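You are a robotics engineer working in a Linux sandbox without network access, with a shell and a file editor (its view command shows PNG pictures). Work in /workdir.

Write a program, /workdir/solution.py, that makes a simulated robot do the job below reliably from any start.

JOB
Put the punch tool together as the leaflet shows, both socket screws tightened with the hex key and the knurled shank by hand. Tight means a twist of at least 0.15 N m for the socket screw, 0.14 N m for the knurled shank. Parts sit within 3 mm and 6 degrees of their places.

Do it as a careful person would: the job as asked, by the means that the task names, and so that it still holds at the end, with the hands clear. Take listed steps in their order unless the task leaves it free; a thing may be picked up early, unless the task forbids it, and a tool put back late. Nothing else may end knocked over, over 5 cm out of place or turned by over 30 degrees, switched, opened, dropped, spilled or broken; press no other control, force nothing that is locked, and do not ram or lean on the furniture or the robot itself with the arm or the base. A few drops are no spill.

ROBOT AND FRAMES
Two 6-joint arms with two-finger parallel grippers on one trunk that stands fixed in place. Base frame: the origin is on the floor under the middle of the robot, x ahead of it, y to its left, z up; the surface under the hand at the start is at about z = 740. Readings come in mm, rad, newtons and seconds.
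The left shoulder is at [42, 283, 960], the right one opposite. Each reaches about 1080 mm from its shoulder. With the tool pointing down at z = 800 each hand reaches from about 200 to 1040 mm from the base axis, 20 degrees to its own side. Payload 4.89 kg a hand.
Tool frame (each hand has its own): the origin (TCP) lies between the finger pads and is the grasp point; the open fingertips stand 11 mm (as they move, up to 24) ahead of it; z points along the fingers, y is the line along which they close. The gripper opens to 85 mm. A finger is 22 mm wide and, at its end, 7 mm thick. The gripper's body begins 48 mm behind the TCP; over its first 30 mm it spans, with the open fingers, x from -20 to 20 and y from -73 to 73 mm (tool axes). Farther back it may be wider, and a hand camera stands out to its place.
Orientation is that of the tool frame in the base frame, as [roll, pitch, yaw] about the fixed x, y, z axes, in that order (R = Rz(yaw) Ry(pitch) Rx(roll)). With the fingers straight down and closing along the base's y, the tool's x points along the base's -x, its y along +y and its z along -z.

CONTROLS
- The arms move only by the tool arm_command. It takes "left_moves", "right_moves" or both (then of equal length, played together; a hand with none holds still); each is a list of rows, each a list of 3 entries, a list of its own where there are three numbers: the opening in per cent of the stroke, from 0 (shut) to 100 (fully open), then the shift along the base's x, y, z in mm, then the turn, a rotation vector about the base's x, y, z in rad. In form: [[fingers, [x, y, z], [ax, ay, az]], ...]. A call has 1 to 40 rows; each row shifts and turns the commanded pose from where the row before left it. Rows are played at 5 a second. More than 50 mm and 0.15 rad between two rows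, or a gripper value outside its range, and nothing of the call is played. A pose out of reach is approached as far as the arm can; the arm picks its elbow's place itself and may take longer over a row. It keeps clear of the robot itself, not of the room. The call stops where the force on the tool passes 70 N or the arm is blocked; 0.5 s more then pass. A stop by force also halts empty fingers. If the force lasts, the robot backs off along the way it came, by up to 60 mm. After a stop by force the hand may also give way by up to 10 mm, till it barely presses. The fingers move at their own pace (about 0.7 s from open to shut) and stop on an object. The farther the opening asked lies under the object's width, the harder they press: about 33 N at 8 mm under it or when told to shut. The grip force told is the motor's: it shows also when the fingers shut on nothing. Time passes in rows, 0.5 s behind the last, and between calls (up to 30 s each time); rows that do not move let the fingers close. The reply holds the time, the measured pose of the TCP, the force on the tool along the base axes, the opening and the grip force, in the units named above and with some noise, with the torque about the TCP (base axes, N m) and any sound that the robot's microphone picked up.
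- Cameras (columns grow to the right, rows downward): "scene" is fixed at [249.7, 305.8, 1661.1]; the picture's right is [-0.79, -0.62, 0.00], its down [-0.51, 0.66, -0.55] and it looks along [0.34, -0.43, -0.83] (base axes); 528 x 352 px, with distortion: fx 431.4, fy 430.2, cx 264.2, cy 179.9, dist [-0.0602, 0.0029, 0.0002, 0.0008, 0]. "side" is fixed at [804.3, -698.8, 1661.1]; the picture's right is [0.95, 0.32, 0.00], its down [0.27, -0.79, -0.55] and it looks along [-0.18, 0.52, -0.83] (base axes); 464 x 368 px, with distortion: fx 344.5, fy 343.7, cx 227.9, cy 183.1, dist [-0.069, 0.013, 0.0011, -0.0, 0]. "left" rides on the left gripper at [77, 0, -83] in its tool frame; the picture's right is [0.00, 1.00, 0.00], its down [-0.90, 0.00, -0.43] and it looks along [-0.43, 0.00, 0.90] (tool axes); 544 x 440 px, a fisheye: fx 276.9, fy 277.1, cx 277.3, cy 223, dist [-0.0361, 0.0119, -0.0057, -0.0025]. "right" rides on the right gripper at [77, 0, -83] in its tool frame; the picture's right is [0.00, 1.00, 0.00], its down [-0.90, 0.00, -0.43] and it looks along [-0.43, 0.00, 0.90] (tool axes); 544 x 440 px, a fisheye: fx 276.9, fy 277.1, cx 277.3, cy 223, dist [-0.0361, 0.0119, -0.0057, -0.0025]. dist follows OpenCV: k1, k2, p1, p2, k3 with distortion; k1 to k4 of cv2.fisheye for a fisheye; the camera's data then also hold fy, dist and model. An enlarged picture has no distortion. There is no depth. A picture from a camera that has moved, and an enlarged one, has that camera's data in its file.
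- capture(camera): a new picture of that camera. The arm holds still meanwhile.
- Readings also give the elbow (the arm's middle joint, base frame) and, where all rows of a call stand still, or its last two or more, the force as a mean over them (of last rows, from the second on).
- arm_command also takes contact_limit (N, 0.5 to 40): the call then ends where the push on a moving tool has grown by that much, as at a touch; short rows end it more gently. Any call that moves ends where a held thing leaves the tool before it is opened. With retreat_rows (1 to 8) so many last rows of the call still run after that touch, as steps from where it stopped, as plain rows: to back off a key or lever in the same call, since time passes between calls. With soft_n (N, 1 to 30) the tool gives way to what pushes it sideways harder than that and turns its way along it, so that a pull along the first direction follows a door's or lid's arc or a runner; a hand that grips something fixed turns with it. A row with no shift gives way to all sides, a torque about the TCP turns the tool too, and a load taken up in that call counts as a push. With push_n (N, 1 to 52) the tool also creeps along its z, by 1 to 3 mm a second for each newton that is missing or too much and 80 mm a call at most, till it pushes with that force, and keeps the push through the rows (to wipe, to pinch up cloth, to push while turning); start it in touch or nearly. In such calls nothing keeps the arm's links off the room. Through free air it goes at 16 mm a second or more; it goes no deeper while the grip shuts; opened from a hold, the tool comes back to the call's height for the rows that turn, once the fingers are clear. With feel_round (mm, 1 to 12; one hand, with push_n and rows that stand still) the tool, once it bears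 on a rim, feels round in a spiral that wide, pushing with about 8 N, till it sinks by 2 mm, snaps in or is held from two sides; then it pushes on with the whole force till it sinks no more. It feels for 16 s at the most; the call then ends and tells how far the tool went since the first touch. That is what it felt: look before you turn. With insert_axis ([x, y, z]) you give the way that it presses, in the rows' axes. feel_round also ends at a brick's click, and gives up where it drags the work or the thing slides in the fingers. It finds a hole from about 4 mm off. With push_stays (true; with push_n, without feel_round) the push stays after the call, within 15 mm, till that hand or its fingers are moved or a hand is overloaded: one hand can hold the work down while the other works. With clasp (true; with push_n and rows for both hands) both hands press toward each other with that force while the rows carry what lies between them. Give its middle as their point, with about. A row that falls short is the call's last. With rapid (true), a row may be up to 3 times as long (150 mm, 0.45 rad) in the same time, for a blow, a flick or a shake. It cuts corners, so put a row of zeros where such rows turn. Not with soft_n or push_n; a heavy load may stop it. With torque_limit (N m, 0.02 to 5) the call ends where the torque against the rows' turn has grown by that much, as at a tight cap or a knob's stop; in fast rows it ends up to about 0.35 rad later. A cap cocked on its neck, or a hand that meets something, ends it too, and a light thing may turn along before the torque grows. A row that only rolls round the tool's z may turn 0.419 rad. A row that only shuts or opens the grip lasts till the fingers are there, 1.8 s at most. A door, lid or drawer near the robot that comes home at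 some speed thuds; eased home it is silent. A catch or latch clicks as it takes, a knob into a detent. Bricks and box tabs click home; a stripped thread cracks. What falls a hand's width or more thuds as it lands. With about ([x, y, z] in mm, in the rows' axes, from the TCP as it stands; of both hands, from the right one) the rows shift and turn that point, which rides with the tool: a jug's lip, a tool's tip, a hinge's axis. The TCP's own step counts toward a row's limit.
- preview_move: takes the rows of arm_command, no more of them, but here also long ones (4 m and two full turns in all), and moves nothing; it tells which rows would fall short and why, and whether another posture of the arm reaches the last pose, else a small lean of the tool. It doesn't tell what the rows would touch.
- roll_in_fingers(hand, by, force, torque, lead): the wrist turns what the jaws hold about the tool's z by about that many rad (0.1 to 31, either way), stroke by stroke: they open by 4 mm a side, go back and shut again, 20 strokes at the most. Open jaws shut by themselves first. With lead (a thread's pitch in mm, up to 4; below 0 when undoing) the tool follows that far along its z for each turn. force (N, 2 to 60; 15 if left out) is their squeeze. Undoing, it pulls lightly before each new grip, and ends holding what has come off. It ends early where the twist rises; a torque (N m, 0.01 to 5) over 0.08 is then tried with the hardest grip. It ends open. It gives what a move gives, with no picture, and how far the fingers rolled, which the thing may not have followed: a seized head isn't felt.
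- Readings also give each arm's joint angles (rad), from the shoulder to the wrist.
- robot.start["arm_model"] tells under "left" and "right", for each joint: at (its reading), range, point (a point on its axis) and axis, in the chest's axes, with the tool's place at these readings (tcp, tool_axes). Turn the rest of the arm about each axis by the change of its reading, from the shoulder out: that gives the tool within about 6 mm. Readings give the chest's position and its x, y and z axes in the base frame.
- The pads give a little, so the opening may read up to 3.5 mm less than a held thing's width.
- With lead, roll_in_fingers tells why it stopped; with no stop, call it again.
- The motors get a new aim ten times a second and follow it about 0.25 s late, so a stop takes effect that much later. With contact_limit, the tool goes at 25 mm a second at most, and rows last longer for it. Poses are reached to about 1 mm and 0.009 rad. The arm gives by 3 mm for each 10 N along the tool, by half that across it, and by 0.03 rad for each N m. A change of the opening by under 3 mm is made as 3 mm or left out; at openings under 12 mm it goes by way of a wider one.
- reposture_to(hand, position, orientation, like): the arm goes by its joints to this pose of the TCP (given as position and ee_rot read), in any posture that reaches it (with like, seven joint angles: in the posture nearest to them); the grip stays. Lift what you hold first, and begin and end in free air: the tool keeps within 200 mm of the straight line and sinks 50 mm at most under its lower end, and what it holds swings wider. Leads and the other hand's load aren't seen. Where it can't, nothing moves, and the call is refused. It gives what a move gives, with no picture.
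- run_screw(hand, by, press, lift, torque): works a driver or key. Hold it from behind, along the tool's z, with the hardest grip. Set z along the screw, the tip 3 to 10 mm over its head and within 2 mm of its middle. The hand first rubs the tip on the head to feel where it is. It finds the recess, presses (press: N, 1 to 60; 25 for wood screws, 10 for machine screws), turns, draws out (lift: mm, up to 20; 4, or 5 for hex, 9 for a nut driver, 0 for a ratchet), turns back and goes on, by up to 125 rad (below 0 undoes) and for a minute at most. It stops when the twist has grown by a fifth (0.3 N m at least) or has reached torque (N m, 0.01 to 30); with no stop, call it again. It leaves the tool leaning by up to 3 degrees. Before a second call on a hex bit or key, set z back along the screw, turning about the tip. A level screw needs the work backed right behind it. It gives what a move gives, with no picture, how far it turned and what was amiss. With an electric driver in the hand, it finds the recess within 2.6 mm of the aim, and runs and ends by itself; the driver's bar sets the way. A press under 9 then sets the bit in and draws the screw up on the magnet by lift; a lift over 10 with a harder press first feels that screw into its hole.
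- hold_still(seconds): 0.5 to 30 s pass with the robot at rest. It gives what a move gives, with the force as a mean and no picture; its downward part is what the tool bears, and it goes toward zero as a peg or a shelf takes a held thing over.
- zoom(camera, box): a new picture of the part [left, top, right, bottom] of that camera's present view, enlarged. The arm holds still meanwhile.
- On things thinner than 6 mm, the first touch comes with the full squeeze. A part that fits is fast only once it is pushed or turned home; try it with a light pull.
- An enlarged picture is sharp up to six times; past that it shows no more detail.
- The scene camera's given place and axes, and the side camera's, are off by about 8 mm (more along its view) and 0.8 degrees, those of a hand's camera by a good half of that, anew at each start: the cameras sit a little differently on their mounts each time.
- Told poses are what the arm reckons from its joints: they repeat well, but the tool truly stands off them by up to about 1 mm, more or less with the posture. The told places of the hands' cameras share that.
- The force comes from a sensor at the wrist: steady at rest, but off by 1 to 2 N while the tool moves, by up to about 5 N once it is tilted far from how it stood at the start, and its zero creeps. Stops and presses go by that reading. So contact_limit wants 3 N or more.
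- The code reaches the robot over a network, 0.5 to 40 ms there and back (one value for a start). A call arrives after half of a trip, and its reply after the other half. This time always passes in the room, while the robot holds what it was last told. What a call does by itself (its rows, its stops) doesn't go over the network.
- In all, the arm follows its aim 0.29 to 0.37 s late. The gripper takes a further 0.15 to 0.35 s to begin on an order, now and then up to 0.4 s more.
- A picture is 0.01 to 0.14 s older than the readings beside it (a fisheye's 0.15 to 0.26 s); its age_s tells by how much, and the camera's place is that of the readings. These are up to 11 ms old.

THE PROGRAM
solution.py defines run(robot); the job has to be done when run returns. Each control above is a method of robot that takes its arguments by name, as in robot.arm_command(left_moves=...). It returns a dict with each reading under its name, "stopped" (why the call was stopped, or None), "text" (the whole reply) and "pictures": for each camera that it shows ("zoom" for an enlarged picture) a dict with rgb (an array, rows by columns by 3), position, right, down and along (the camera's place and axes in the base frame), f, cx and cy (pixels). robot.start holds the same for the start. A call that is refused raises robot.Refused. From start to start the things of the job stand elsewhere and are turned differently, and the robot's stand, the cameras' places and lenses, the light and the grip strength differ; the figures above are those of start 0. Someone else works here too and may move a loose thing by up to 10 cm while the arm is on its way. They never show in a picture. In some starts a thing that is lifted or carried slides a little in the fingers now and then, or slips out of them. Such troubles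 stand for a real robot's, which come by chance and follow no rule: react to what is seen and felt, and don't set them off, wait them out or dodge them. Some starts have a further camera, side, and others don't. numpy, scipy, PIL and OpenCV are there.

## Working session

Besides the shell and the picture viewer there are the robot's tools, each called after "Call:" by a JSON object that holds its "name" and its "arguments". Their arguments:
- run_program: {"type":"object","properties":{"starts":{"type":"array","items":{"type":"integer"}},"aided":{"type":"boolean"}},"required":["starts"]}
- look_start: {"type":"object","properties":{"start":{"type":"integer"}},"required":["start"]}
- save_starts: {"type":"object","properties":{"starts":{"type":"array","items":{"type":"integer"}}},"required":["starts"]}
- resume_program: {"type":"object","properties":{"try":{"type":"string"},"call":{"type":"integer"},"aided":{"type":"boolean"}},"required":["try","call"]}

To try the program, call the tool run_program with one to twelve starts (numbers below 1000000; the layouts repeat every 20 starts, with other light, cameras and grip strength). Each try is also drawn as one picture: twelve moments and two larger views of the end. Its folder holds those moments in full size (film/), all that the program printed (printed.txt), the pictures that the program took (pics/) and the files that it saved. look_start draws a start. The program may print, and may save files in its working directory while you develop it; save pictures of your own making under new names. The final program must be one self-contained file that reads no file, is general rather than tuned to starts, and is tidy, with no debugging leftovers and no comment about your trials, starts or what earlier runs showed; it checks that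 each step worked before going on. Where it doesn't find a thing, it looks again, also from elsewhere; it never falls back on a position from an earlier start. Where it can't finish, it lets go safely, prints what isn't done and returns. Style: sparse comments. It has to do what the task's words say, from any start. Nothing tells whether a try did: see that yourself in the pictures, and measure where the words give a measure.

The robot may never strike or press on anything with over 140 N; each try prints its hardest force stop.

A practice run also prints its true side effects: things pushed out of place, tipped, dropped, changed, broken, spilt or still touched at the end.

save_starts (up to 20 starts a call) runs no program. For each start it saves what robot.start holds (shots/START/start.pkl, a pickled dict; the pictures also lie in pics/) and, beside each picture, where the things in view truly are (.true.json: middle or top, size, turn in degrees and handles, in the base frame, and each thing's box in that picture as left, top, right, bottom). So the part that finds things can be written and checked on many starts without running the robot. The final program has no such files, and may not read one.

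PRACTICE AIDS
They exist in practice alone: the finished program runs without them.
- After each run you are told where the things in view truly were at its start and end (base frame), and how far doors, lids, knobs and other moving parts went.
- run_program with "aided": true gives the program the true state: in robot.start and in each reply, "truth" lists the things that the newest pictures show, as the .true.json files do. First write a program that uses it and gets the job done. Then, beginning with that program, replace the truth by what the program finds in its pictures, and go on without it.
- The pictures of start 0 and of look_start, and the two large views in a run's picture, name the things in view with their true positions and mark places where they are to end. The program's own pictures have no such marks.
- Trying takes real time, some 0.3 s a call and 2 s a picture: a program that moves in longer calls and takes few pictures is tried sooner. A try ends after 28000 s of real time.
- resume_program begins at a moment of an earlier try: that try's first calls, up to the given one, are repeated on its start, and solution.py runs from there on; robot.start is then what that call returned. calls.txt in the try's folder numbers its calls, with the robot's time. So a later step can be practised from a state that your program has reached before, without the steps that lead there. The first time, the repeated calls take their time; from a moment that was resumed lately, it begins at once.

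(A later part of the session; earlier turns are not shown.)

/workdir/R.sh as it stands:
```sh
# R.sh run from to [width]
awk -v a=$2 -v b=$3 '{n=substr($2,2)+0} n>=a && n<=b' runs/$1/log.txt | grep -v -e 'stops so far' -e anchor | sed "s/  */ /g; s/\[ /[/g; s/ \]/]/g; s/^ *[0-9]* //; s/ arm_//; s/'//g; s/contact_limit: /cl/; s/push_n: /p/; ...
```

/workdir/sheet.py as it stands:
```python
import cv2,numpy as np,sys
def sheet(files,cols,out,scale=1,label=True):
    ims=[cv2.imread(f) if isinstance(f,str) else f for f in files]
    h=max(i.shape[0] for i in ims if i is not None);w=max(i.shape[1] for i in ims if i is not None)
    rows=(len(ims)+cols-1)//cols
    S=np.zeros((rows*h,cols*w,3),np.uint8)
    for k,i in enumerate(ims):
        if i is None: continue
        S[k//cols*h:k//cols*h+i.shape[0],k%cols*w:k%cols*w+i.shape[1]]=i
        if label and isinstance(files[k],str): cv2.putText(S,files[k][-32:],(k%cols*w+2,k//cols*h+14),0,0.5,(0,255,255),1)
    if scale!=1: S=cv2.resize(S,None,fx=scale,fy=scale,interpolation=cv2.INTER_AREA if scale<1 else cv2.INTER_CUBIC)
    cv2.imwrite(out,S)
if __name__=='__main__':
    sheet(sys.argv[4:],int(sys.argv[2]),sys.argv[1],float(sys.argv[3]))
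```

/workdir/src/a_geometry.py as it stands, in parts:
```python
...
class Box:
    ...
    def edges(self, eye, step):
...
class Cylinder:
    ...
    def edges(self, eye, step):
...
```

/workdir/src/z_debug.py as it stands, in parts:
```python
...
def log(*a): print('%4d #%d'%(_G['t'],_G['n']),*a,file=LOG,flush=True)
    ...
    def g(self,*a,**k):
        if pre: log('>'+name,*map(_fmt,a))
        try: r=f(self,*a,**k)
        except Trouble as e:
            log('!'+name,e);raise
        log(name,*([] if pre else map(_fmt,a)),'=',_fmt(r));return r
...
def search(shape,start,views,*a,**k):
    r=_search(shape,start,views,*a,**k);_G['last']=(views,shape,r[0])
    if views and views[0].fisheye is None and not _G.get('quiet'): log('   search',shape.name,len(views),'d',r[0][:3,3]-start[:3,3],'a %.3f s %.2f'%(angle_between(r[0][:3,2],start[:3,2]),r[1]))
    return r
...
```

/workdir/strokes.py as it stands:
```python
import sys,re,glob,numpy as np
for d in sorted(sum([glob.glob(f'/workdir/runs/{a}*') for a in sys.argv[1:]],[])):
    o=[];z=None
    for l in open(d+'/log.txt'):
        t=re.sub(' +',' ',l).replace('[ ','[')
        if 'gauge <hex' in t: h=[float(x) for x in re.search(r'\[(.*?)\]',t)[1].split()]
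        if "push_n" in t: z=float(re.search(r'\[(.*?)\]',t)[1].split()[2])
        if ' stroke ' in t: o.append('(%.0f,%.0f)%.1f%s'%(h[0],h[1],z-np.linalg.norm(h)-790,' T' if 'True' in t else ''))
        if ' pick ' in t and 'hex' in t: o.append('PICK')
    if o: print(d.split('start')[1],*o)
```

```bash
cd /workdir && python3 strokes.py 028_start133 028_start132; sh R.sh 028_start133 393 428 150 | grep -v 'search hex'
```

```text
132 PICK (1,2)6.3 (3,1)5.6 (5,-1)4.2 (7,-2)3.7 (9,-4)2.6 (12,-6)7.5 (12,-5)1.9 (14,-7)0.7 (17,-7)-0.3 T (21,-7)12.5 (21,-6)9.8 (24,-7)11.5 (25,-6)11.6 (25,-6)11.6 (25,-6)6.1 (29,-6)10.6 (28,-6)10.4 (28,-4)10.4 (29,-1)4.8 (31,-3)3.8 PICK (0,2)2.3 (1,-0)1.6 (2,-2)1.0 (4,-4)0.5 T
133 PICK (-7,-1)7.0 (-8,-0)6.2 (-10,8)5.1 (-13,10)4.4 (-15,11)3.6 (-17,12)2.8 (-18,13)0.9 PICK (-5,-8)0.9 (-6,-8)0.0 T (-8,-7)6.4 (-8,-6)6.4 (-11,-4)5.4 (-12,-3)4.3 (-14,-2)3.7 (-17,-3)8.4 (-16,-3)6.7 (-17,-3)7.8 (-17,-4)8.1 PICK (-6,-2)5.7 (-10,-6)-10.5 (1,-5)-10.3 (11,0)-10.0 (20,-8)-10.8 (26,-13)-12.2 PICK (-7,-2)7.9 (-7,-2)3.6 (-9,-1)3.0 (-12,-1)0.9 (-14,-2)5.2 (-14,-4)5.2 (-14,-3)4.6 (-14,-4)5.0 (-14,-4)4.7 (-14,-2)4.5 (-15,-4)5.5 (-15,-5)5.4 (-14,-5)5.1 (-14,-5)5.3 (-14,-11)6.3 (-13,-12)5.9 (-13,-12)5.6 (-14,-14)3.8 (-14,-14)6.1 (-13,-15)6.0 (-14,-16)0.1 T
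#393 . l 24 [682.2 14.7 937.2] F [0.3 0.2 0.4] Tz -0.01 op 17.2 q2.8 
#395 search blade 2 d [-0. -0.1 -0.2] a 0.001 s 0.60
#395 search socket screw 2 d [0.1 -0.1 -0.] a 0.002 s 0.46
#395 gauge <hex key [-14.2 -2.5 127.5] z[0.066 0.016 -0.998]>
#396 . l 4 [682. 14.8 928.4] F [0. 0.4 0.4] Tz 0.01 op 17.2 q2.8 
#397 . l 40 {p4} [683.6 17.9 922.] F [2.1 0. 3.4] Tz 0.02 op 17.2 q-2.7 
#398 . l 3 [683. 18. 934.7] F [0.2 -0.2 0.2] Tz -0.01 op 17.2 q-2.7 
#398 stroke left <socket screw [677.7 18.6 763.8] z[0. 0. 1.]> = False
#399 . l 24 [682.7 14.8 936.8] F [0.1 0. 0.7] Tz 0.01 op 17.2 q2.8 
#401 search blade 2 d [-0.1 -0.1 -0.1] a 0.002 s 0.58
#401 search socket screw 2 d [-0.2 0.2 -0.2] a 0.002 s 0.45
#401 gauge <hex key [-16.7 -3.1 127.3] z[0.082 0.021 -0.996]>
#402 . l 4 [682.3 14.7 928.7] F [0.3 -0.1 0.5] Tz 0.00 op 17.2 q2.8 
#403 . l 40 {p4} [683.6 18.3 926.8] F [0.9 0. 3.6] Tz 0.00 op 17.2 q-2.8 
#404 . l 2 [683.6 18.5 935.] F [0.3 -0.3 0.3] Tz 0.01 op 17.2 q-2.8 
#404 stroke left <socket screw [677.5 18.9 763.8] z[0. 0. 1.]> = False
#405 . l 24 [682.1 13.9 936.4] F [0.4 0.5 0.8] Tz 0.01 op 17.2 q2.8 
#407 search blade 2 d [-0. 0. -0.2] a 0.001 s 0.58
#407 search socket screw 2 d [-0.1 -0.6 -0.] a 0.001 s 0.45
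#407 gauge <hex key [-16.4 -2.9 127.2] z[0.082 0.02 -0.996]>
#408 . l 4 [682.3 14.4 928.4] F [0.3 0.1 0.6] Tz 0.01 op 17.2 q2.8 
#409 . l 40 {p4} [682.5 18. 925.] F [0.6 1.1 0.8] Tz 0.00 op 17.2 q-2.7 
#410 . l 2 [682.8 17.4 935.3] F [0.4 0.2 0.7] Tz -0.01 op 17.2 q-2.7 
#410 stroke left <socket screw [677.4 18.2 763.8] z[0. 0. 1.]> = False
#411 . l 24 [683. 13.9 937.4] F [0.2 0. 0.7] Tz 0.01 op 17.2 q2.8 
#413 search blade 2 d [-0.2 -0.1 -0.1] a 0.001 s 0.57
#413 search socket screw 2 d [0.1 0.1 -0.2] a 0.003 s 0.44
#413 gauge <hex key [-16.6 -3.2 127.1] z[0.083 0.021 -0.996]>
#414 . l 4 [681.4 14.4 928.5] F [0. 0.4 0.8] Tz 0.02 op 17.2 q2.8 
#415 . l 40 {p4} [683.2 17.7 926.] F [0.2 -0.5 1.2] Tz 0.00 op 17.2 q-2.8 
#416 . l 2 [683. 18.3 934.7] F [0.3 0. 0.4] Tz -0.01 op 17.2 q-2.8 
#416 stroke left <socket screw [677.5 18.3 763.8] z[0. 0. 1.]> = False
#417 . l 24 [682. 14.6 936.7] F [-0.1 -0.1 0.9] Tz 0.00 op 17.2 q2.8 
#419 search blade 2 d [-0.1 -0.1 -0.1] a 0.001 s 0.57
#419 search socket screw 2 d [0.1 0.5 -0.3] a 0.003 s 0.44
#419 gauge <hex key [-17.1 -3.8 127.4] z[0.086 0.025 -0.996]>
#420 . l 4 [682. 14.2 928.7] F [0.1 -0.3 1.] Tz 0.01 op 17.2 q2.8 
#421 . l 40 {p4} [684. 16.8 926.7] F [-0.1 1.1 3.6] Tz 0.00 op 17.2 q-2.8 
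#422 . l 2 [684. 16.7 934.4] F [-0.1 0. 0.6] Tz 0.00 op 17.2 q-2.7 
#422 stroke left <socket screw [677.6 18.9 763.8] z[0. 0. 1.]> = False
#423 . l 29 [612.5 392.1 935.4] F [0. -0.3 0.4] Tz 0.00 op 17.2 q-0.2 
#424 . r 15 [498.5 183.1 966.2] F [0.3 0.7 0.8] Tz -0.02 op 85.2 q-0.3 
#426 search blade 2 d [-1.1 -1.7 -0.4] a 0.015 s 0.59
#426 gauge <hex key [-12.3 -10.1 126.3] z[0.073 0.087 -0.994]>
#427 . l 3 [616. 389.4 935.2] F [0.1 0.4 0.4] Tz -0.01 op 17.2 q-0.1 
```

```bash
cd /workdir && ls runs/028_start133/o0[345]*gauge_hex* | sed 's/.*\/o//; s/_.*//' | tr '\n' ' '; python3 sheet.py /tmp/m.png 2 0.9 runs/028_start133/o0395* runs/028_start133/o0401* runs/028_start133/o0461* runs/028_start133/o0467*
```

```text
0302 0308 0314 0321 0324 0350 0353 0359 0371 0377 0383 0389 0395 0401 0407 0413 0419 0426 0429 0455 0461 0467 0470 0476 0479 0485 0488 0494 0497 0504 0507 0533 0539 0545 0551 0557 0563 0569 0575 0581 0587 0593 0599 
```

View /tmp/m.png

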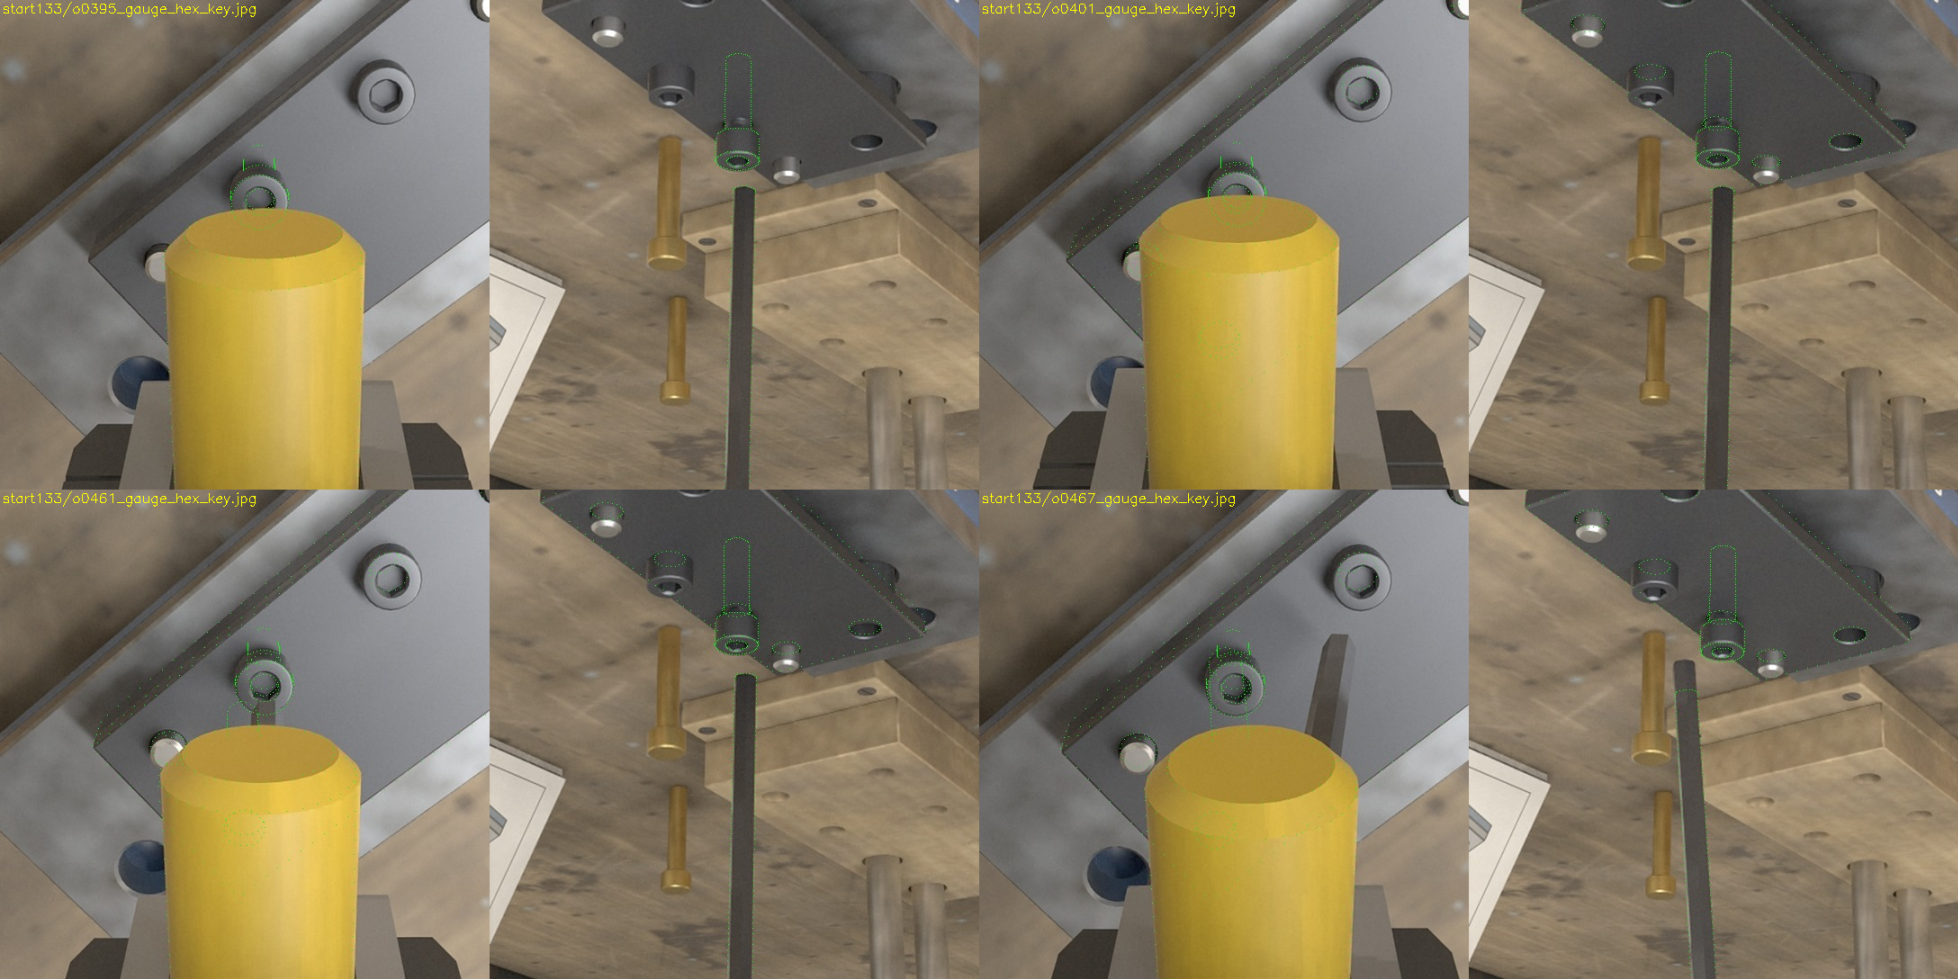

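```bash
cd /workdir && cat > t28.py <<'EOF'
import sys,re,glob,numpy as np
rows=[]
for d in sorted(sum([glob.glob(f'/workdir/runs/{a}*') for a in sys.argv[1:]],[])):
    last=None;miss=0
    for l in open(d+'/log.txt'):
        t=re.sub(' +',' ',l).replace('[ ','[')
        if 'gauge <hex' in t: h,z=[[float(x) for x in g.split()] for g in re.findall(r'\[(.*?)\]',t)[:2]];n=t.split()[1]
        if "push_n': 4" in t: p,F=[[float(x) for x in g.split()] for g in re.findall(r'\[(.*?)\]',t)[:2]]
        if 'search socket screw' in t: ds=[float(x) for x in re.search(r'\[(.*?)\]',t)[1].split()]
        if ' stroke ' in t:
            s=[float(x) for x in re.search(r'\[(.*?)\]',t)[1].split()]
            tip=p[2]+np.dot(h,z);sunk=s[2]+35-tip
            hit=3.5<sunk<9
            rows.append((d[-12:],n,h[0],h[1],h[2],z[0],z[1],sunk,hit,miss,*F));miss=0 if hit else miss+1
A=np.array([r[2:] for r in rows],float);print(len(A),'hit',A[:,6].mean())
def tab(name,v,edges):
    print(name,*['%g..:%d/%d'%(a,A[(v>=a)&(v<b),6].sum(),((v>=a)&(v<b)).sum()) for a,b in zip(edges,edges[1:])])
tab('x',A[:,0],[-40,-15,-12,-9,-6,-3,0,5,10,15,20,50])
tab('zx',A[:,3],[-1,-.18,-.14,-.1,-.06,-.03,0,.02,.04,.06,.08,1])
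tab('|zy|',abs(A[:,4]),[0,.02,.04,.06,.08,.1,.14,1])
hx,hz=A[:,0]+130*A[:,3],A[:,2]-130
edge=77+(42.3+hx-77)*(83+A[:,2])/(92+hz+42.3*A[:,3])
tab('seen',A[:,0]-edge,[-30,-3,0,2,4,6,10,20,100])
tab('misses',A[:,7],[0,1,2,3,4,6,8,30])
m=A[:,6]==0;print('miss depth',np.histogram(A[m,5],[-5,-1,0,.5,1,1.5,2,2.5,3.5,50]))
print('miss Fz',np.histogram(A[m,10],[-5,1,2,3,4,10]),'hit Fz',np.histogram(A[~m,10],[-5,1,2,3,4,10])[0])
EOF
python3 t28.py 022 023 024 028; python3 - <<'EOF'
import cv2,glob,numpy as np
ims=[]
for n in (557,569,620,626,644,650):
    im=cv2.imread(glob.glob('runs/028_start133/o%04d*'%n)[0]);ims.append(cv2.resize(np.hstack([im[130:300,200:370],im[130:300,740:910]]),None,fx=2,fy=2,interpolation=cv2.INTER_CUBIC))
cv2.imwrite('/tmp/m.png',np.vstack([np.hstack(ims[:3]),np.hstack(ims[3:])]))
EOF
```

```text
842 hit 0.7565320665083135
x -40..:12/27 -15..:35/57 -12..:48/89 -9..:44/87 -6..:58/87 -3..:60/81 0..:153/166 5..:96/97 10..:68/77 15..:36/36 20..:27/38
zx -1..:11/19 -0.18..:24/27 -0.14..:52/57 -0.1..:95/101 -0.06..:99/108 -0.03..:126/138 0..:86/143 0.02..:42/73 0.04..:27/59 0.06..:47/71 0.08..:28/46
|zy| 0..:155/210 0.02..:111/145 0.04..:63/82 0.06..:52/57 0.08..:38/47 0.1..:73/90 0.14..:145/211
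seen -30..:57/83 -3..:37/74 0..:30/51 2..:62/87 4..:56/89 6..:103/132 10..:171/187 20..:121/139
misses 0..:578/640 1..:35/61 2..:12/26 3..:2/14 4..:5/18 6..:2/11 8..:2/57
miss depth (array([ 1, 23, 37, 45, 16, 17,  5, 10, 51]), array([-5. , -1. ,  0. ,  0.5,  1. ,  1.5,  2. ,  2.5,  3.5, 50. ]))
miss Fz (array([24, 37, 37, 58, 49]), array([-5,  1,  2,  3,  4, 10])) hit Fz [ 72  37 139 241 148]
```

View /tmp/m.png

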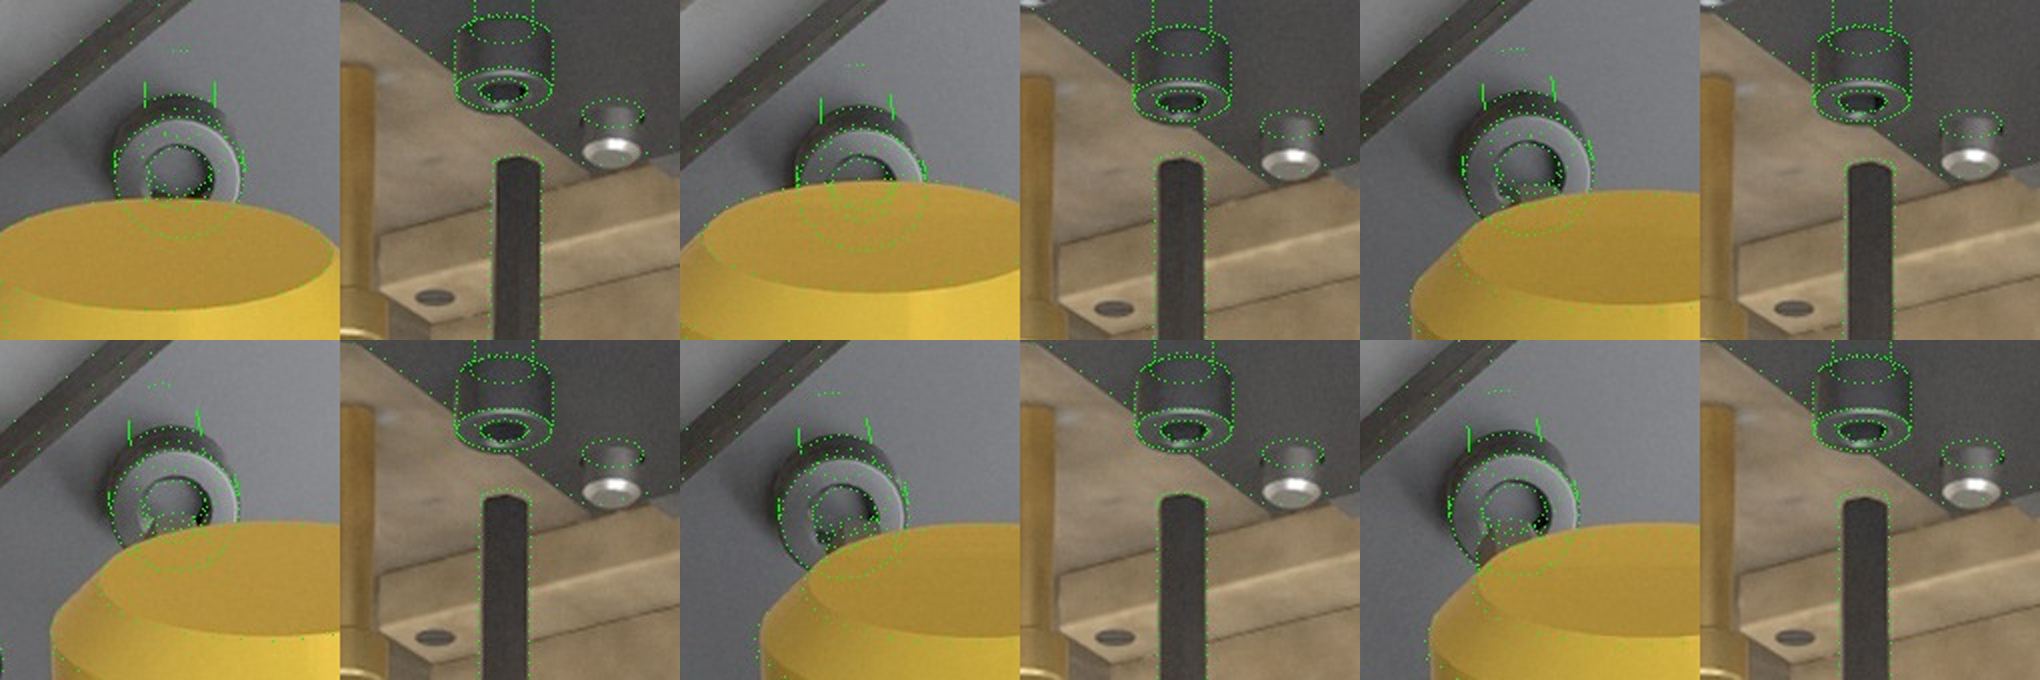

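```bash
cd /workdir && sh R.sh 028_start133 455 510 150 | grep -e 'search hex' -e 'search blade' -e 'gauge' | cut -c1-90; grep -h 'search blade' runs/028_*/log.txt runs/024_*/log.txt | awk '{printf "%.1f\n", int($NF*20)/2}' | sort | uniq -c | tr '\n' ' '; echo; grep -h 'search hex key 2' runs/028_*/log.txt runs/024_*/log.txt | awk '{printf "%.1f\n", int($NF*20)/2}' | sort | uniq -c | tr '\n' ' '
```

```text
#455 search hex key 2 d [-0.7 3.5 0.8] a 0.015 s 0.61
#455 search blade 2 d [0. -0.1 -0.2] a 0.002 s 0.57
#455 gauge <hex key [-6.5 -2.2 129.2] z[0.004 0.014 -1.]>
#461 search hex key 2 d [-0. 5.4 -0.6] a 0.039 s 0.54
#461 search blade 2 d [-0.5 -0.7 -0.5] a 0.006 s 0.56
#461 gauge <hex key [-9.9 -5.5 130.3] z[0.026 0.04 -0.999]>
#467 search hex key 2 d [8.9 -5. 3.6] a 0.074 s 0.58
#467 search blade 2 d [-0.2 0.1 -0.1] a 0.000 s 0.50
#467 gauge <hex key [0. -7.2 126.9] z[-0.047 0.053 -0.998]>
#470 search hex key 2 d [-0.3 -1.3 -0.2] a 0.010 s 0.54
#470 search blade 2 d [-0.4 -0.5 -0.3] a 0.004 s 0.48
#470 gauge <hex key [0.7 -5.3 127.4] z[-0.052 0.04 -0.998]>
#476 search hex key 2 d [6.8 -7.6 0.7] a 0.077 s 0.56
#476 search blade 2 d [-0.4 -0.4 -0.5] a 0.003 s 0.47
#476 gauge <hex key [10.6 -3.3 126.7] z[-0.128 0.023 -0.992]>
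#479 search hex key 2 d [-1.9 -3.2 0.4] a 0.030 s 0.55
#479 search blade 2 d [0.1 0.1 -0.3] a 0.002 s 0.45
#479 gauge <hex key [11.2 0.3 126.8] z[-0.133 -0.005 -0.991]>
#485 search hex key 2 d [8.4 -3.4 0.9] a 0.070 s 0.51
#485 search blade 2 d [0.3 0.4 -0.2] a 0.004 s 0.43
#485 gauge <hex key [19.7 -3. 124.9] z[-0.2 0.02 -0.98]>
#488 search hex key 2 d [3.3 3.5 -0.1] a 0.036 s 0.51
#488 search blade 2 d [-0. -0.2 -0.4] a 0.002 s 0.43
#488 gauge <hex key [20.1 -7.6 125.2] z[-0.201 0.055 -0.978]>
#494 search hex key 2 d [5.9 -4.4 0.8] a 0.056 s 0.50
#494 search blade 2 d [-0.5 -0.8 -0.2] a 0.007 s 0.41
#494 gauge <hex key [27.4 -6.9 123.1] z[-0.257 0.053 -0.965]>
#497 search hex key 2 d [3. 5.7 -0.1] a 0.043 s 0.49
#497 search blade 2 d [-0.1 -0.5 -0.8] a 0.005 s 0.39
#497 gauge <hex key [26.5 -12.9 124.] z[-0.253 0.093 -0.963]>
#504 search hex key 2 d [-5.9 0.8 -0.9] a 0.038 s 0.20
#504 search hex key 2 d [-16.1 36.5 5.9] a 0.292 s 0.59
#504 search blade 2 d [-0. 0.1 -0.3] a 0.003 s 0.57
#504 gauge <hex key [41.2 24.3 117.7] z[-0.343 -0.181 -0.922]>
#507 search hex key 2 d [0.4 -0.7 0.7] a 0.004 s 0.69
#507 search blade 2 d [0.1 0. -0.2] a 0.000 s 0.61
#507 gauge <hex key [40.6 23.5 117.4] z[-0.342 -0.177 -0.923]>
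      1 3.5       3 4.0       9 4.5      35 5.0     184 5.5     186 6.0     139 6.5 
      1 2.0       4 4.5      31 5.0      74 5.5     163 6.0     251 6.5      54 7.0 
```

```bash
cd /workdir && python3 digest.py 028_start134 | cut -c850-2000; sh R.sh 028_start134 203 232 150 | cut -c1-140; python3 sheet.py /tmp/m.png 2 0.9 runs/028_start134/o0212* runs/028_start134/o0221* runs/028_start134/o0263* runs/028_start134/o0269*
```

```text
exam0.05; #772 punch look_again0; #780 punch missing ['round punch']; #839 punch stopped in row 5 (left hand): the held thing left the tool; the commanded pose is now the 
#203 . l 1 [595.7 197.5 880.8] F [0.1 0.2 -0.4] Tz -0.01 op 85.1 q-0.6 
#204 . l 1 [595.8 197.4 880.7] F [0.3 0.2 -0.5] Tz 0.00 op 26.9 q-0.6 
#205 . l 14 [591.6 190. 821.6] F [-0.3 1.2 -2.3] Tz -0.03 op 26.9 q0.0 
#206 . l 11 {cl5} [591.5 190.2 768.8] F [-0.2 1.3 -2.4] Tz -0.06 op 26.9 q0.0 
#207 search socket screw 1 d [-0.5 0.1 0.2] a 0.004 s 0.52
#208 . l 1 [591.5 190.3 768.8] F [0.2 1.1 -2.1] Tz -0.03 op 12.9 q0.0 
#209 . l 5 [591.5 190.6 793.5] F [-0.2 1.4 -2.5] Tz -0.08 op 12.9 q0.0 
#209 pick left <socket screw [625.4 184.3 742.8] z[-0.977 0.165 0.137]> [591.5 190. 768.4] z[0.484 -0.082 -0.871] 13 14 = True
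#210 . l 19 [645.9 -108.9 836.4] F [-0.8 -3.6 -1.1] Tz -0.31 op 12.9 q0.6 
#212 search socket screw 2 d [2.7 1.5 1.2] a 0.105 s 0.54
#212 gauge <socket screw [-17.7 -0.1 36.] z[0.85 -0.039 -0.525]>
#213 . l 3 [645.2 -107.2 832.9] F [-0.9 -3.6 -1.6] Tz -0.33 op 12.9 q0.5 
#215 search socket screw 2 d [-0.1 -0. 0.3] a 0.001 s 0.51
#215 gauge <socket screw [-17.4 -0.1 35.9] z[0.85 -0.04 -0.525]>
#216 . l 3 [645.2 -107.1 823.5] F [-0.8 -3.9 -1.3] Tz -0.36 op 12.9 q0.5 
#217 . l 4 {cl4} [645.3 -107.2 821.8] F [-0.7 -3.5 -0.7] Tz -0.33 op 12.9 q0.5 st 3 : the force on the tool changed by as much as was asked;
#218 . l 4 {cl8} [645.4 -107.1 821.8] F [-0.8 -3.3 -0.7] Tz -0.31 op 12.9 q0.5 st 3 : the force on the tool changed by as much as was asked;
#218 lower left [645.4 -107.1 821.8] z[-0.727 -0.445 -0.523] 9.00 = 20.62
#219 . l 5 [645.1 -107.2 833.7] F [-0.9 -3.7 -2.] Tz -0.36 op 12.9 q0.5 
#221 search socket screw 2 d [0.1 0.1 0.1] a 0.007 s 0.51
#221 gauge <socket screw [-17.4 -0. 35.8] z[0.846 -0.041 -0.531]>
#222 . l 4 [645.4 -108.1 823.7] F [-1.4 -3.6 -1.4] Tz -0.29 op 12.9 q0.5 
#223 . l 4 {cl4} [645.4 -108. 822.] F [-1. -3.4 -1.4] Tz -0.30 op 12.9 q0.5 st 3 : the force on the tool changed by as much as was asked; th
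#224 . l 4 {cl8} [645.4 -107.8 822.] F [-0.7 -3.5 -0.9] Tz -0.34 op 12.9 q0.5 st 3 : the force on the tool changed by as much as was asked; 
#224 lower left [645.4 -107.8 822.] z[-0.725 -0.438 -0.532] 9.00 = 20.81
#225 . l 5 [645.2 -108. 834.] F [-0.9 -3.4 -1.9] Tz -0.33 op 12.9 q0.5 
#227 search socket screw 2 d [-0.2 -0.3 -0.2] a 0.011 s 0.51
#227 gauge <socket screw [-17.4 -0.1 36.2] z[0.841 -0.038 -0.54]>
#228 . l 3 [645.1 -107.8 823.6] F [-0.9 -3.6 -1.4] Tz -0.34 op 12.9 q0.6 
#229 . l 4 {cl4} [645. -107.9 822.3] F [-0.7 -3.7 -0.6] Tz -0.33 op 12.9 q0.6 st 3 : the force on the tool changed by as much as was asked; 
#230 . l 4 {cl8} [645. -107.8 822.2] F [-0.9 -3.4 -0.4] Tz -0.32 op 12.9 q0.6 st 3 : the force on the tool changed by as much as was asked; 
#230 lower left [645. -107.8 822.2] z[-0.716 -0.438 -0.543] 9.00 = 20.55
#231 . l 5 [645.1 -107.9 833.7] F [-0.8 -3.5 -2.2] Tz -0.33 op 12.9 q0.6 
```

View /tmp/m.png

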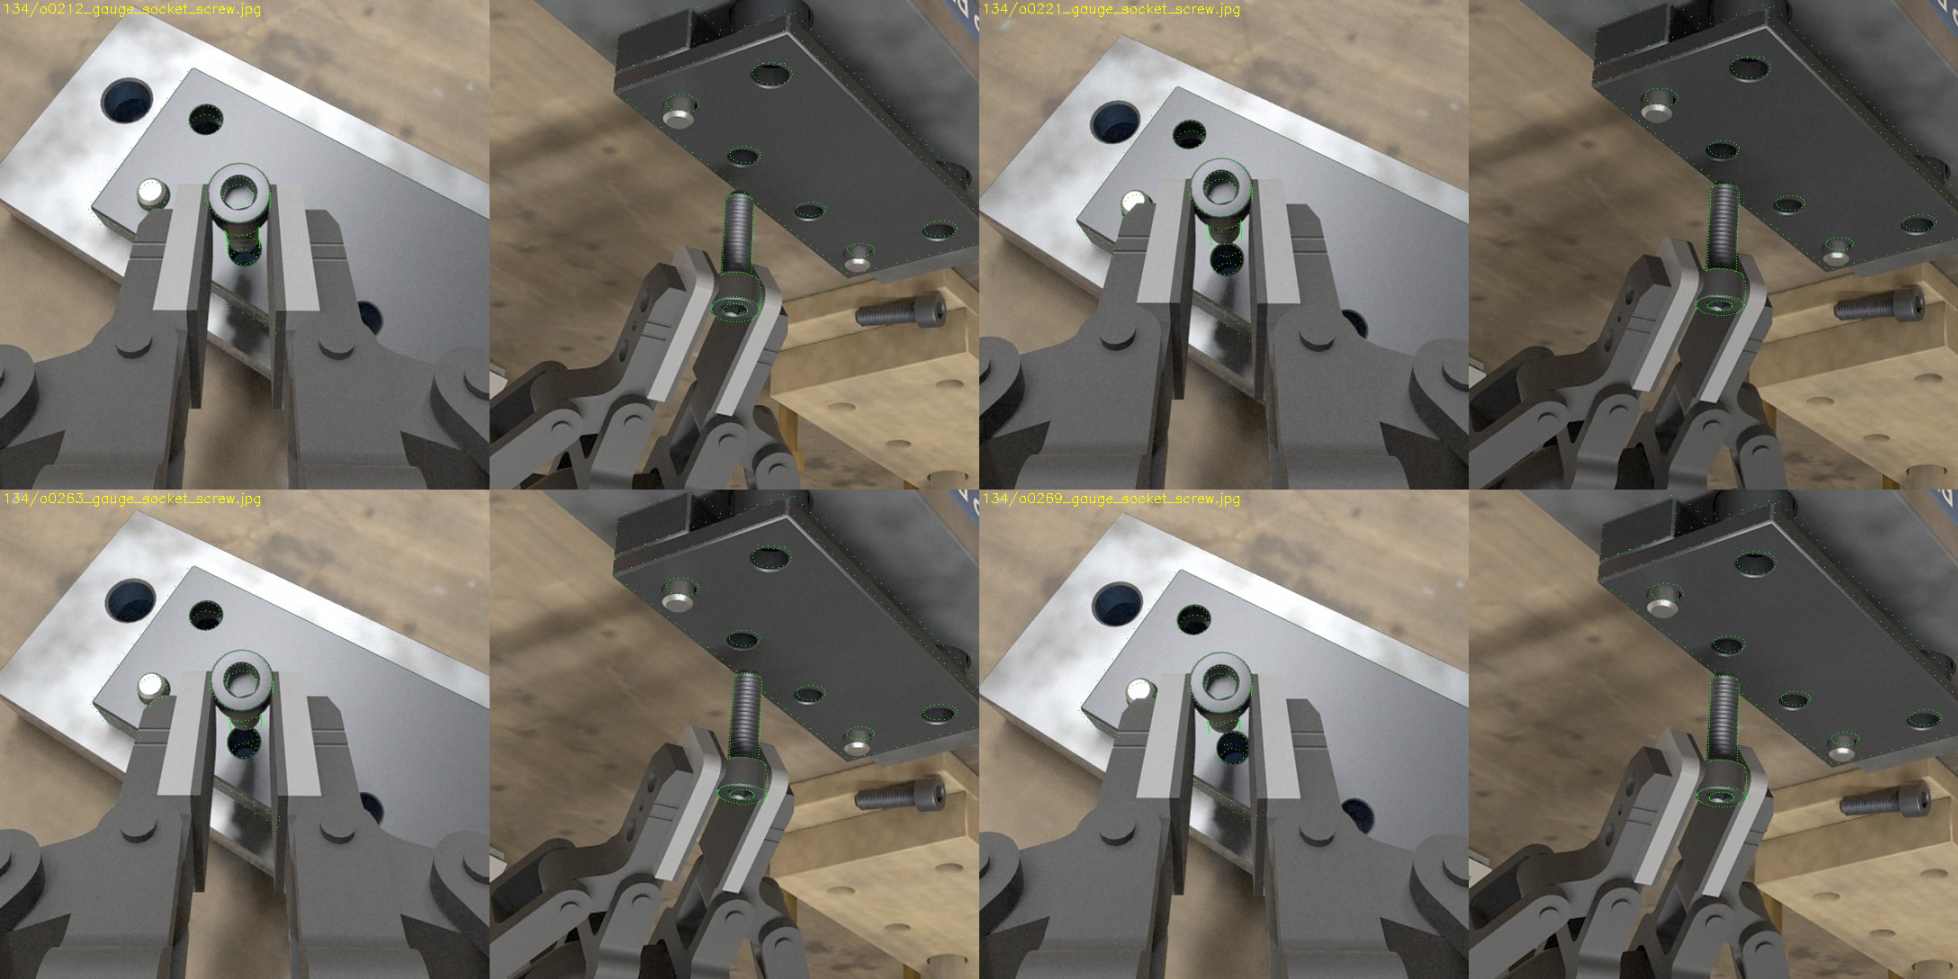

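```bash
cd /workdir && cat > t29.py <<'EOF'
import sys,re,glob,numpy as np
from collections import defaultdict
S=defaultdict(list)
for d in sorted(sum([glob.glob(f'/workdir/runs/{a}*') for a in sys.argv[1:]],[])):
    lows=[]
    for l in open(d+'/log.txt'):
        t=re.sub(' +',' ',l).replace('[ ','[')
        if ' gauge <' in t: name=re.search(r'<(.*?) \[',t)[1];h,z=[[float(x) for x in g.split()] for g in re.findall(r'\[(.*?)\]',t)[:2]]
        if ' lower ' in t: lows.append(float(t.split()[-1]))
        if ' insert ' in t or '!insert' in t:
            if lows:
                S[name,z[2]<-.95].append(len(lows))
                if len(lows)>2 or (name=='socket screw' and z[2]>-.95): print(d[-12:],t.split()[1],name,h,z,[round(x,1) for x in lows])
            lows=[]
for k,v in S.items(): print(k,np.bincount(v)[1:])
EOF
python3 t29.py 023 024 028; sh R.sh 028_start134 213 272 150 | grep cl4 | cut -c1-70
```

```text
/023_start80 #232 socket screw [13.3, -0.0, 41.6] [-0.717, 0.029, -0.697] [6.0]
/023_start80 #266 socket screw [14.3, 2.0, 42.4] [-0.691, -0.034, -0.722] [4.8]
/023_start82 #212 socket screw [12.1, -1.9, 44.1] [-0.707, 0.039, -0.706] [4.7]
/023_start82 #250 socket screw [16.4, -0.6, 40.7] [-0.799, -0.02, -0.602] [5.1]
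/023_start88 #216 socket screw [16.1, 1.8, 42.8] [-0.729, -0.006, -0.684] [2.8]
/023_start88 #273 socket screw [12.9, 3.5, 41.1] [-0.729, -0.027, -0.684] [6.5]
/023_start92 #292 socket screw [12.6, -0.5, 44.0] [-0.695, 0.043, -0.718] [4.9]
/023_start94 #221 socket screw [-18.6, 3.3, 38.9] [0.834, -0.017, -0.551] [19.8, 19.9, 20.2, 4.9]
/023_start94 #256 socket screw [16.9, -0.9, 40.6] [-0.723, 0.024, -0.69] [4.0]
/023_start95 #275 socket screw [14.1, 0.0, 41.4] [-0.723, 0.012, -0.691] [4.9]
/023_start96 #207 socket screw [14.2, -2.6, 43.2] [-0.696, -0.005, -0.718] [4.0]
/023_start96 #228 socket screw [14.2, -2.3, 43.8] [-0.695, 0.012, -0.719] [3.6]
/023_start99 #248 socket screw [14.4, 1.1, 38.9] [-0.729, 0.005, -0.685] [7.2]
/023_start99 #283 socket screw [17.3, 1.1, 39.8] [-0.7, -0.005, -0.714] [4.1]
024_start101 #273 socket screw [13.6, -3.5, 43.0] [-0.722, 0.015, -0.692] [5.8]
024_start103 #256 socket screw [13.7, -1.5, 42.5] [-0.73, -0.018, -0.683] [5.2]
024_start104 #208 socket screw [12.5, -1.8, 44.3] [-0.718, 0.031, -0.696] [5.2]
024_start104 #231 socket screw [15.9, -0.8, 40.2] [-0.814, 0.017, -0.581] [6.2]
024_start105 #262 socket screw [11.7, -1.0, 42.4] [-0.703, -0.003, -0.711] [6.2]
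024_start107 #229 socket screw [13.5, -0.8, 44.5] [-0.696, -0.04, -0.717] [3.8]
024_start107 #257 socket screw [14.5, -2.5, 43.2] [-0.727, 0.027, -0.686] [5.0]
024_start109 #294 socket screw [10.6, -1.9, 44.0] [-0.704, 0.017, -0.71] [6.1]
024_start109 #322 socket screw [10.2, -0.8, 44.0] [-0.708, -0.019, -0.706] [6.6]
024_start110 #245 socket screw [19.6, 3.6, 38.3] [-0.815, -0.034, -0.578] [5.4]
024_start111 #265 socket screw [14.8, -0.7, 40.4] [-0.713, -0.015, -0.701] [6.3]
024_start111 #309 socket screw [16.0, -0.9, 42.0] [-0.726, -0.014, -0.688] [3.5]
024_start115 #282 socket screw [14.4, 0.4, 41.8] [-0.71, 0.036, -0.703] [5.2]
024_start117 #246 socket screw [12.4, -0.2, 42.7] [-0.688, -0.074, -0.722] [6.1]
024_start117 #293 socket screw [16.2, -1.5, 43.5] [-0.732, -0.04, -0.68] [3.1]
024_start118 #240 socket screw [17.4, -2.8, 36.8] [-0.803, -0.02, -0.595] [7.3]
024_start119 #252 socket screw [14.1, -0.2, 45.4] [-0.7, -0.029, -0.713] [2.8]
024_start119 #295 socket screw [13.0, -1.8, 43.6] [-0.729, 0.033, -0.683] [5.2]
028_start120 #248 socket screw [14.2, 0.1, 44.8] [-0.714, 0.02, -0.699] [3.3]
028_start120 #290 socket screw [12.4, -0.4, 42.2] [-0.698, 0.005, -0.716] [5.8]
028_start122 #231 socket screw [11.8, 0.1, 42.6] [-0.692, 0.008, -0.722] [6.1]
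028_start122 #274 socket screw [18.2, 0.0, 40.4] [-0.805, -0.002, -0.594] [3.9]
028_start124 #214 socket screw [14.0, -3.1, 45.8] [-0.703, 0.018, -0.711] [2.0]
028_start124 #238 socket screw [18.0, -2.9, 39.9] [-0.817, 0.005, -0.577] [4.6]
028_start126 #241 socket screw [16.7, 2.6, 38.4] [-0.813, -0.04, -0.581] [6.5]
028_start128 #234 socket screw [13.6, -1.2, 44.2] [-0.718, -0.014, -0.696] [4.4]
028_start128 #297 socket screw [15.7, -2.1, 45.1] [-0.72, 0.008, -0.694] [2.4]
028_start129 #259 socket screw [15.8, -2.5, 42.9] [-0.71, 0.005, -0.704] [3.3]
028_start132 #295 socket screw [14.4, -1.0, 40.9] [-0.803, -0.038, -0.595] [7.6]
028_start134 #274 socket screw [-16.2, -0.3, 36.8] [0.819, -0.028, -0.573] [20.6, 20.8, 20.6, 20.4, 20.4, 20.8, 20.2, 20.3, 20.5, 8.3]
028_start134 #315 socket screw [12.7, -0.4, 42.8] [-0.725, -0.026, -0.689] [5.9]
028_start136 #246 socket screw [15.1, -2.0, 36.2] [-0.82, -0.054, -0.57] [10.1]
028_start136 #271 socket screw [14.7, -3.4, 43.5] [-0.694, 0.012, -0.719] [2.9]
028_start138 #258 socket screw [18.5, -1.2, 40.0] [-0.811, 0.024, -0.585] [4.2]
028_start139 #249 socket screw [12.6, 1.4, 42.9] [-0.69, -0.027, -0.723] [4.9]
028_start139 #290 socket screw [13.2, 0.9, 41.0] [-0.723, 0.007, -0.691] [6.4]
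('dowel pin', True) [65  1]
('die button', True) [65  1]
('stripper plate', True) [33]
('socket screw', False) [48  0  0  1  0  0  0  0  0  1]
('hex key', True) [64]
('guide pillar', True) [61]
('die spring', True) [61]
('guide bush', True) [57]
('punch bar', True) [30]
('round punch', True) [57]
('round punch', False) [5]
('head plate', True) [30]
('knurled shank', False) [28]
('socket screw', True) [16]
('hex key', False) [5]
('guide bush', False) [3]
('guide pillar', False) [1]
#217 . l 4 {cl4} [645.3 -107.2 821.8] F [-0.7 -3.5 -0.7] Tz -0.33 op 1
#223 . l 4 {cl4} [645.4 -108. 822.] F [-1. -3.4 -1.4] Tz -0.30 op 12.9
#229 . l 4 {cl4} [645. -107.9 822.3] F [-0.7 -3.7 -0.6] Tz -0.33 op 12
#235 . l 4 {cl4} [645.8 -108.8 822.3] F [-1. -3.5 0.5] Tz -0.31 op 12.
#241 . l 4 {cl4} [645.7 -107.2 822.5] F [-1. -3.1 -0.5] Tz -0.27 op 12
#247 . l 4 {cl4} [644.2 -107.8 822.7] F [-1.2 -3.4 -0.6] Tz -0.31 op 1
#253 . l 4 {cl4} [646.7 -108.5 822.2] F [-1.2 -3.2 -1.4] Tz -0.27 op 1
#259 . l 4 {cl4} [644.7 -107. 822.3] F [-0.7 -3.2 -0.7] Tz -0.29 op 12
#265 . l 4 {cl4} [644.8 -109.9 822.6] F [-0.9 -3.2 -1.] Tz -0.27 op 12
#271 . l 4 {cl4} [646.1 -107.3 822.1] F [-1. -3. -1.2] Tz -0.25 op 12.
```

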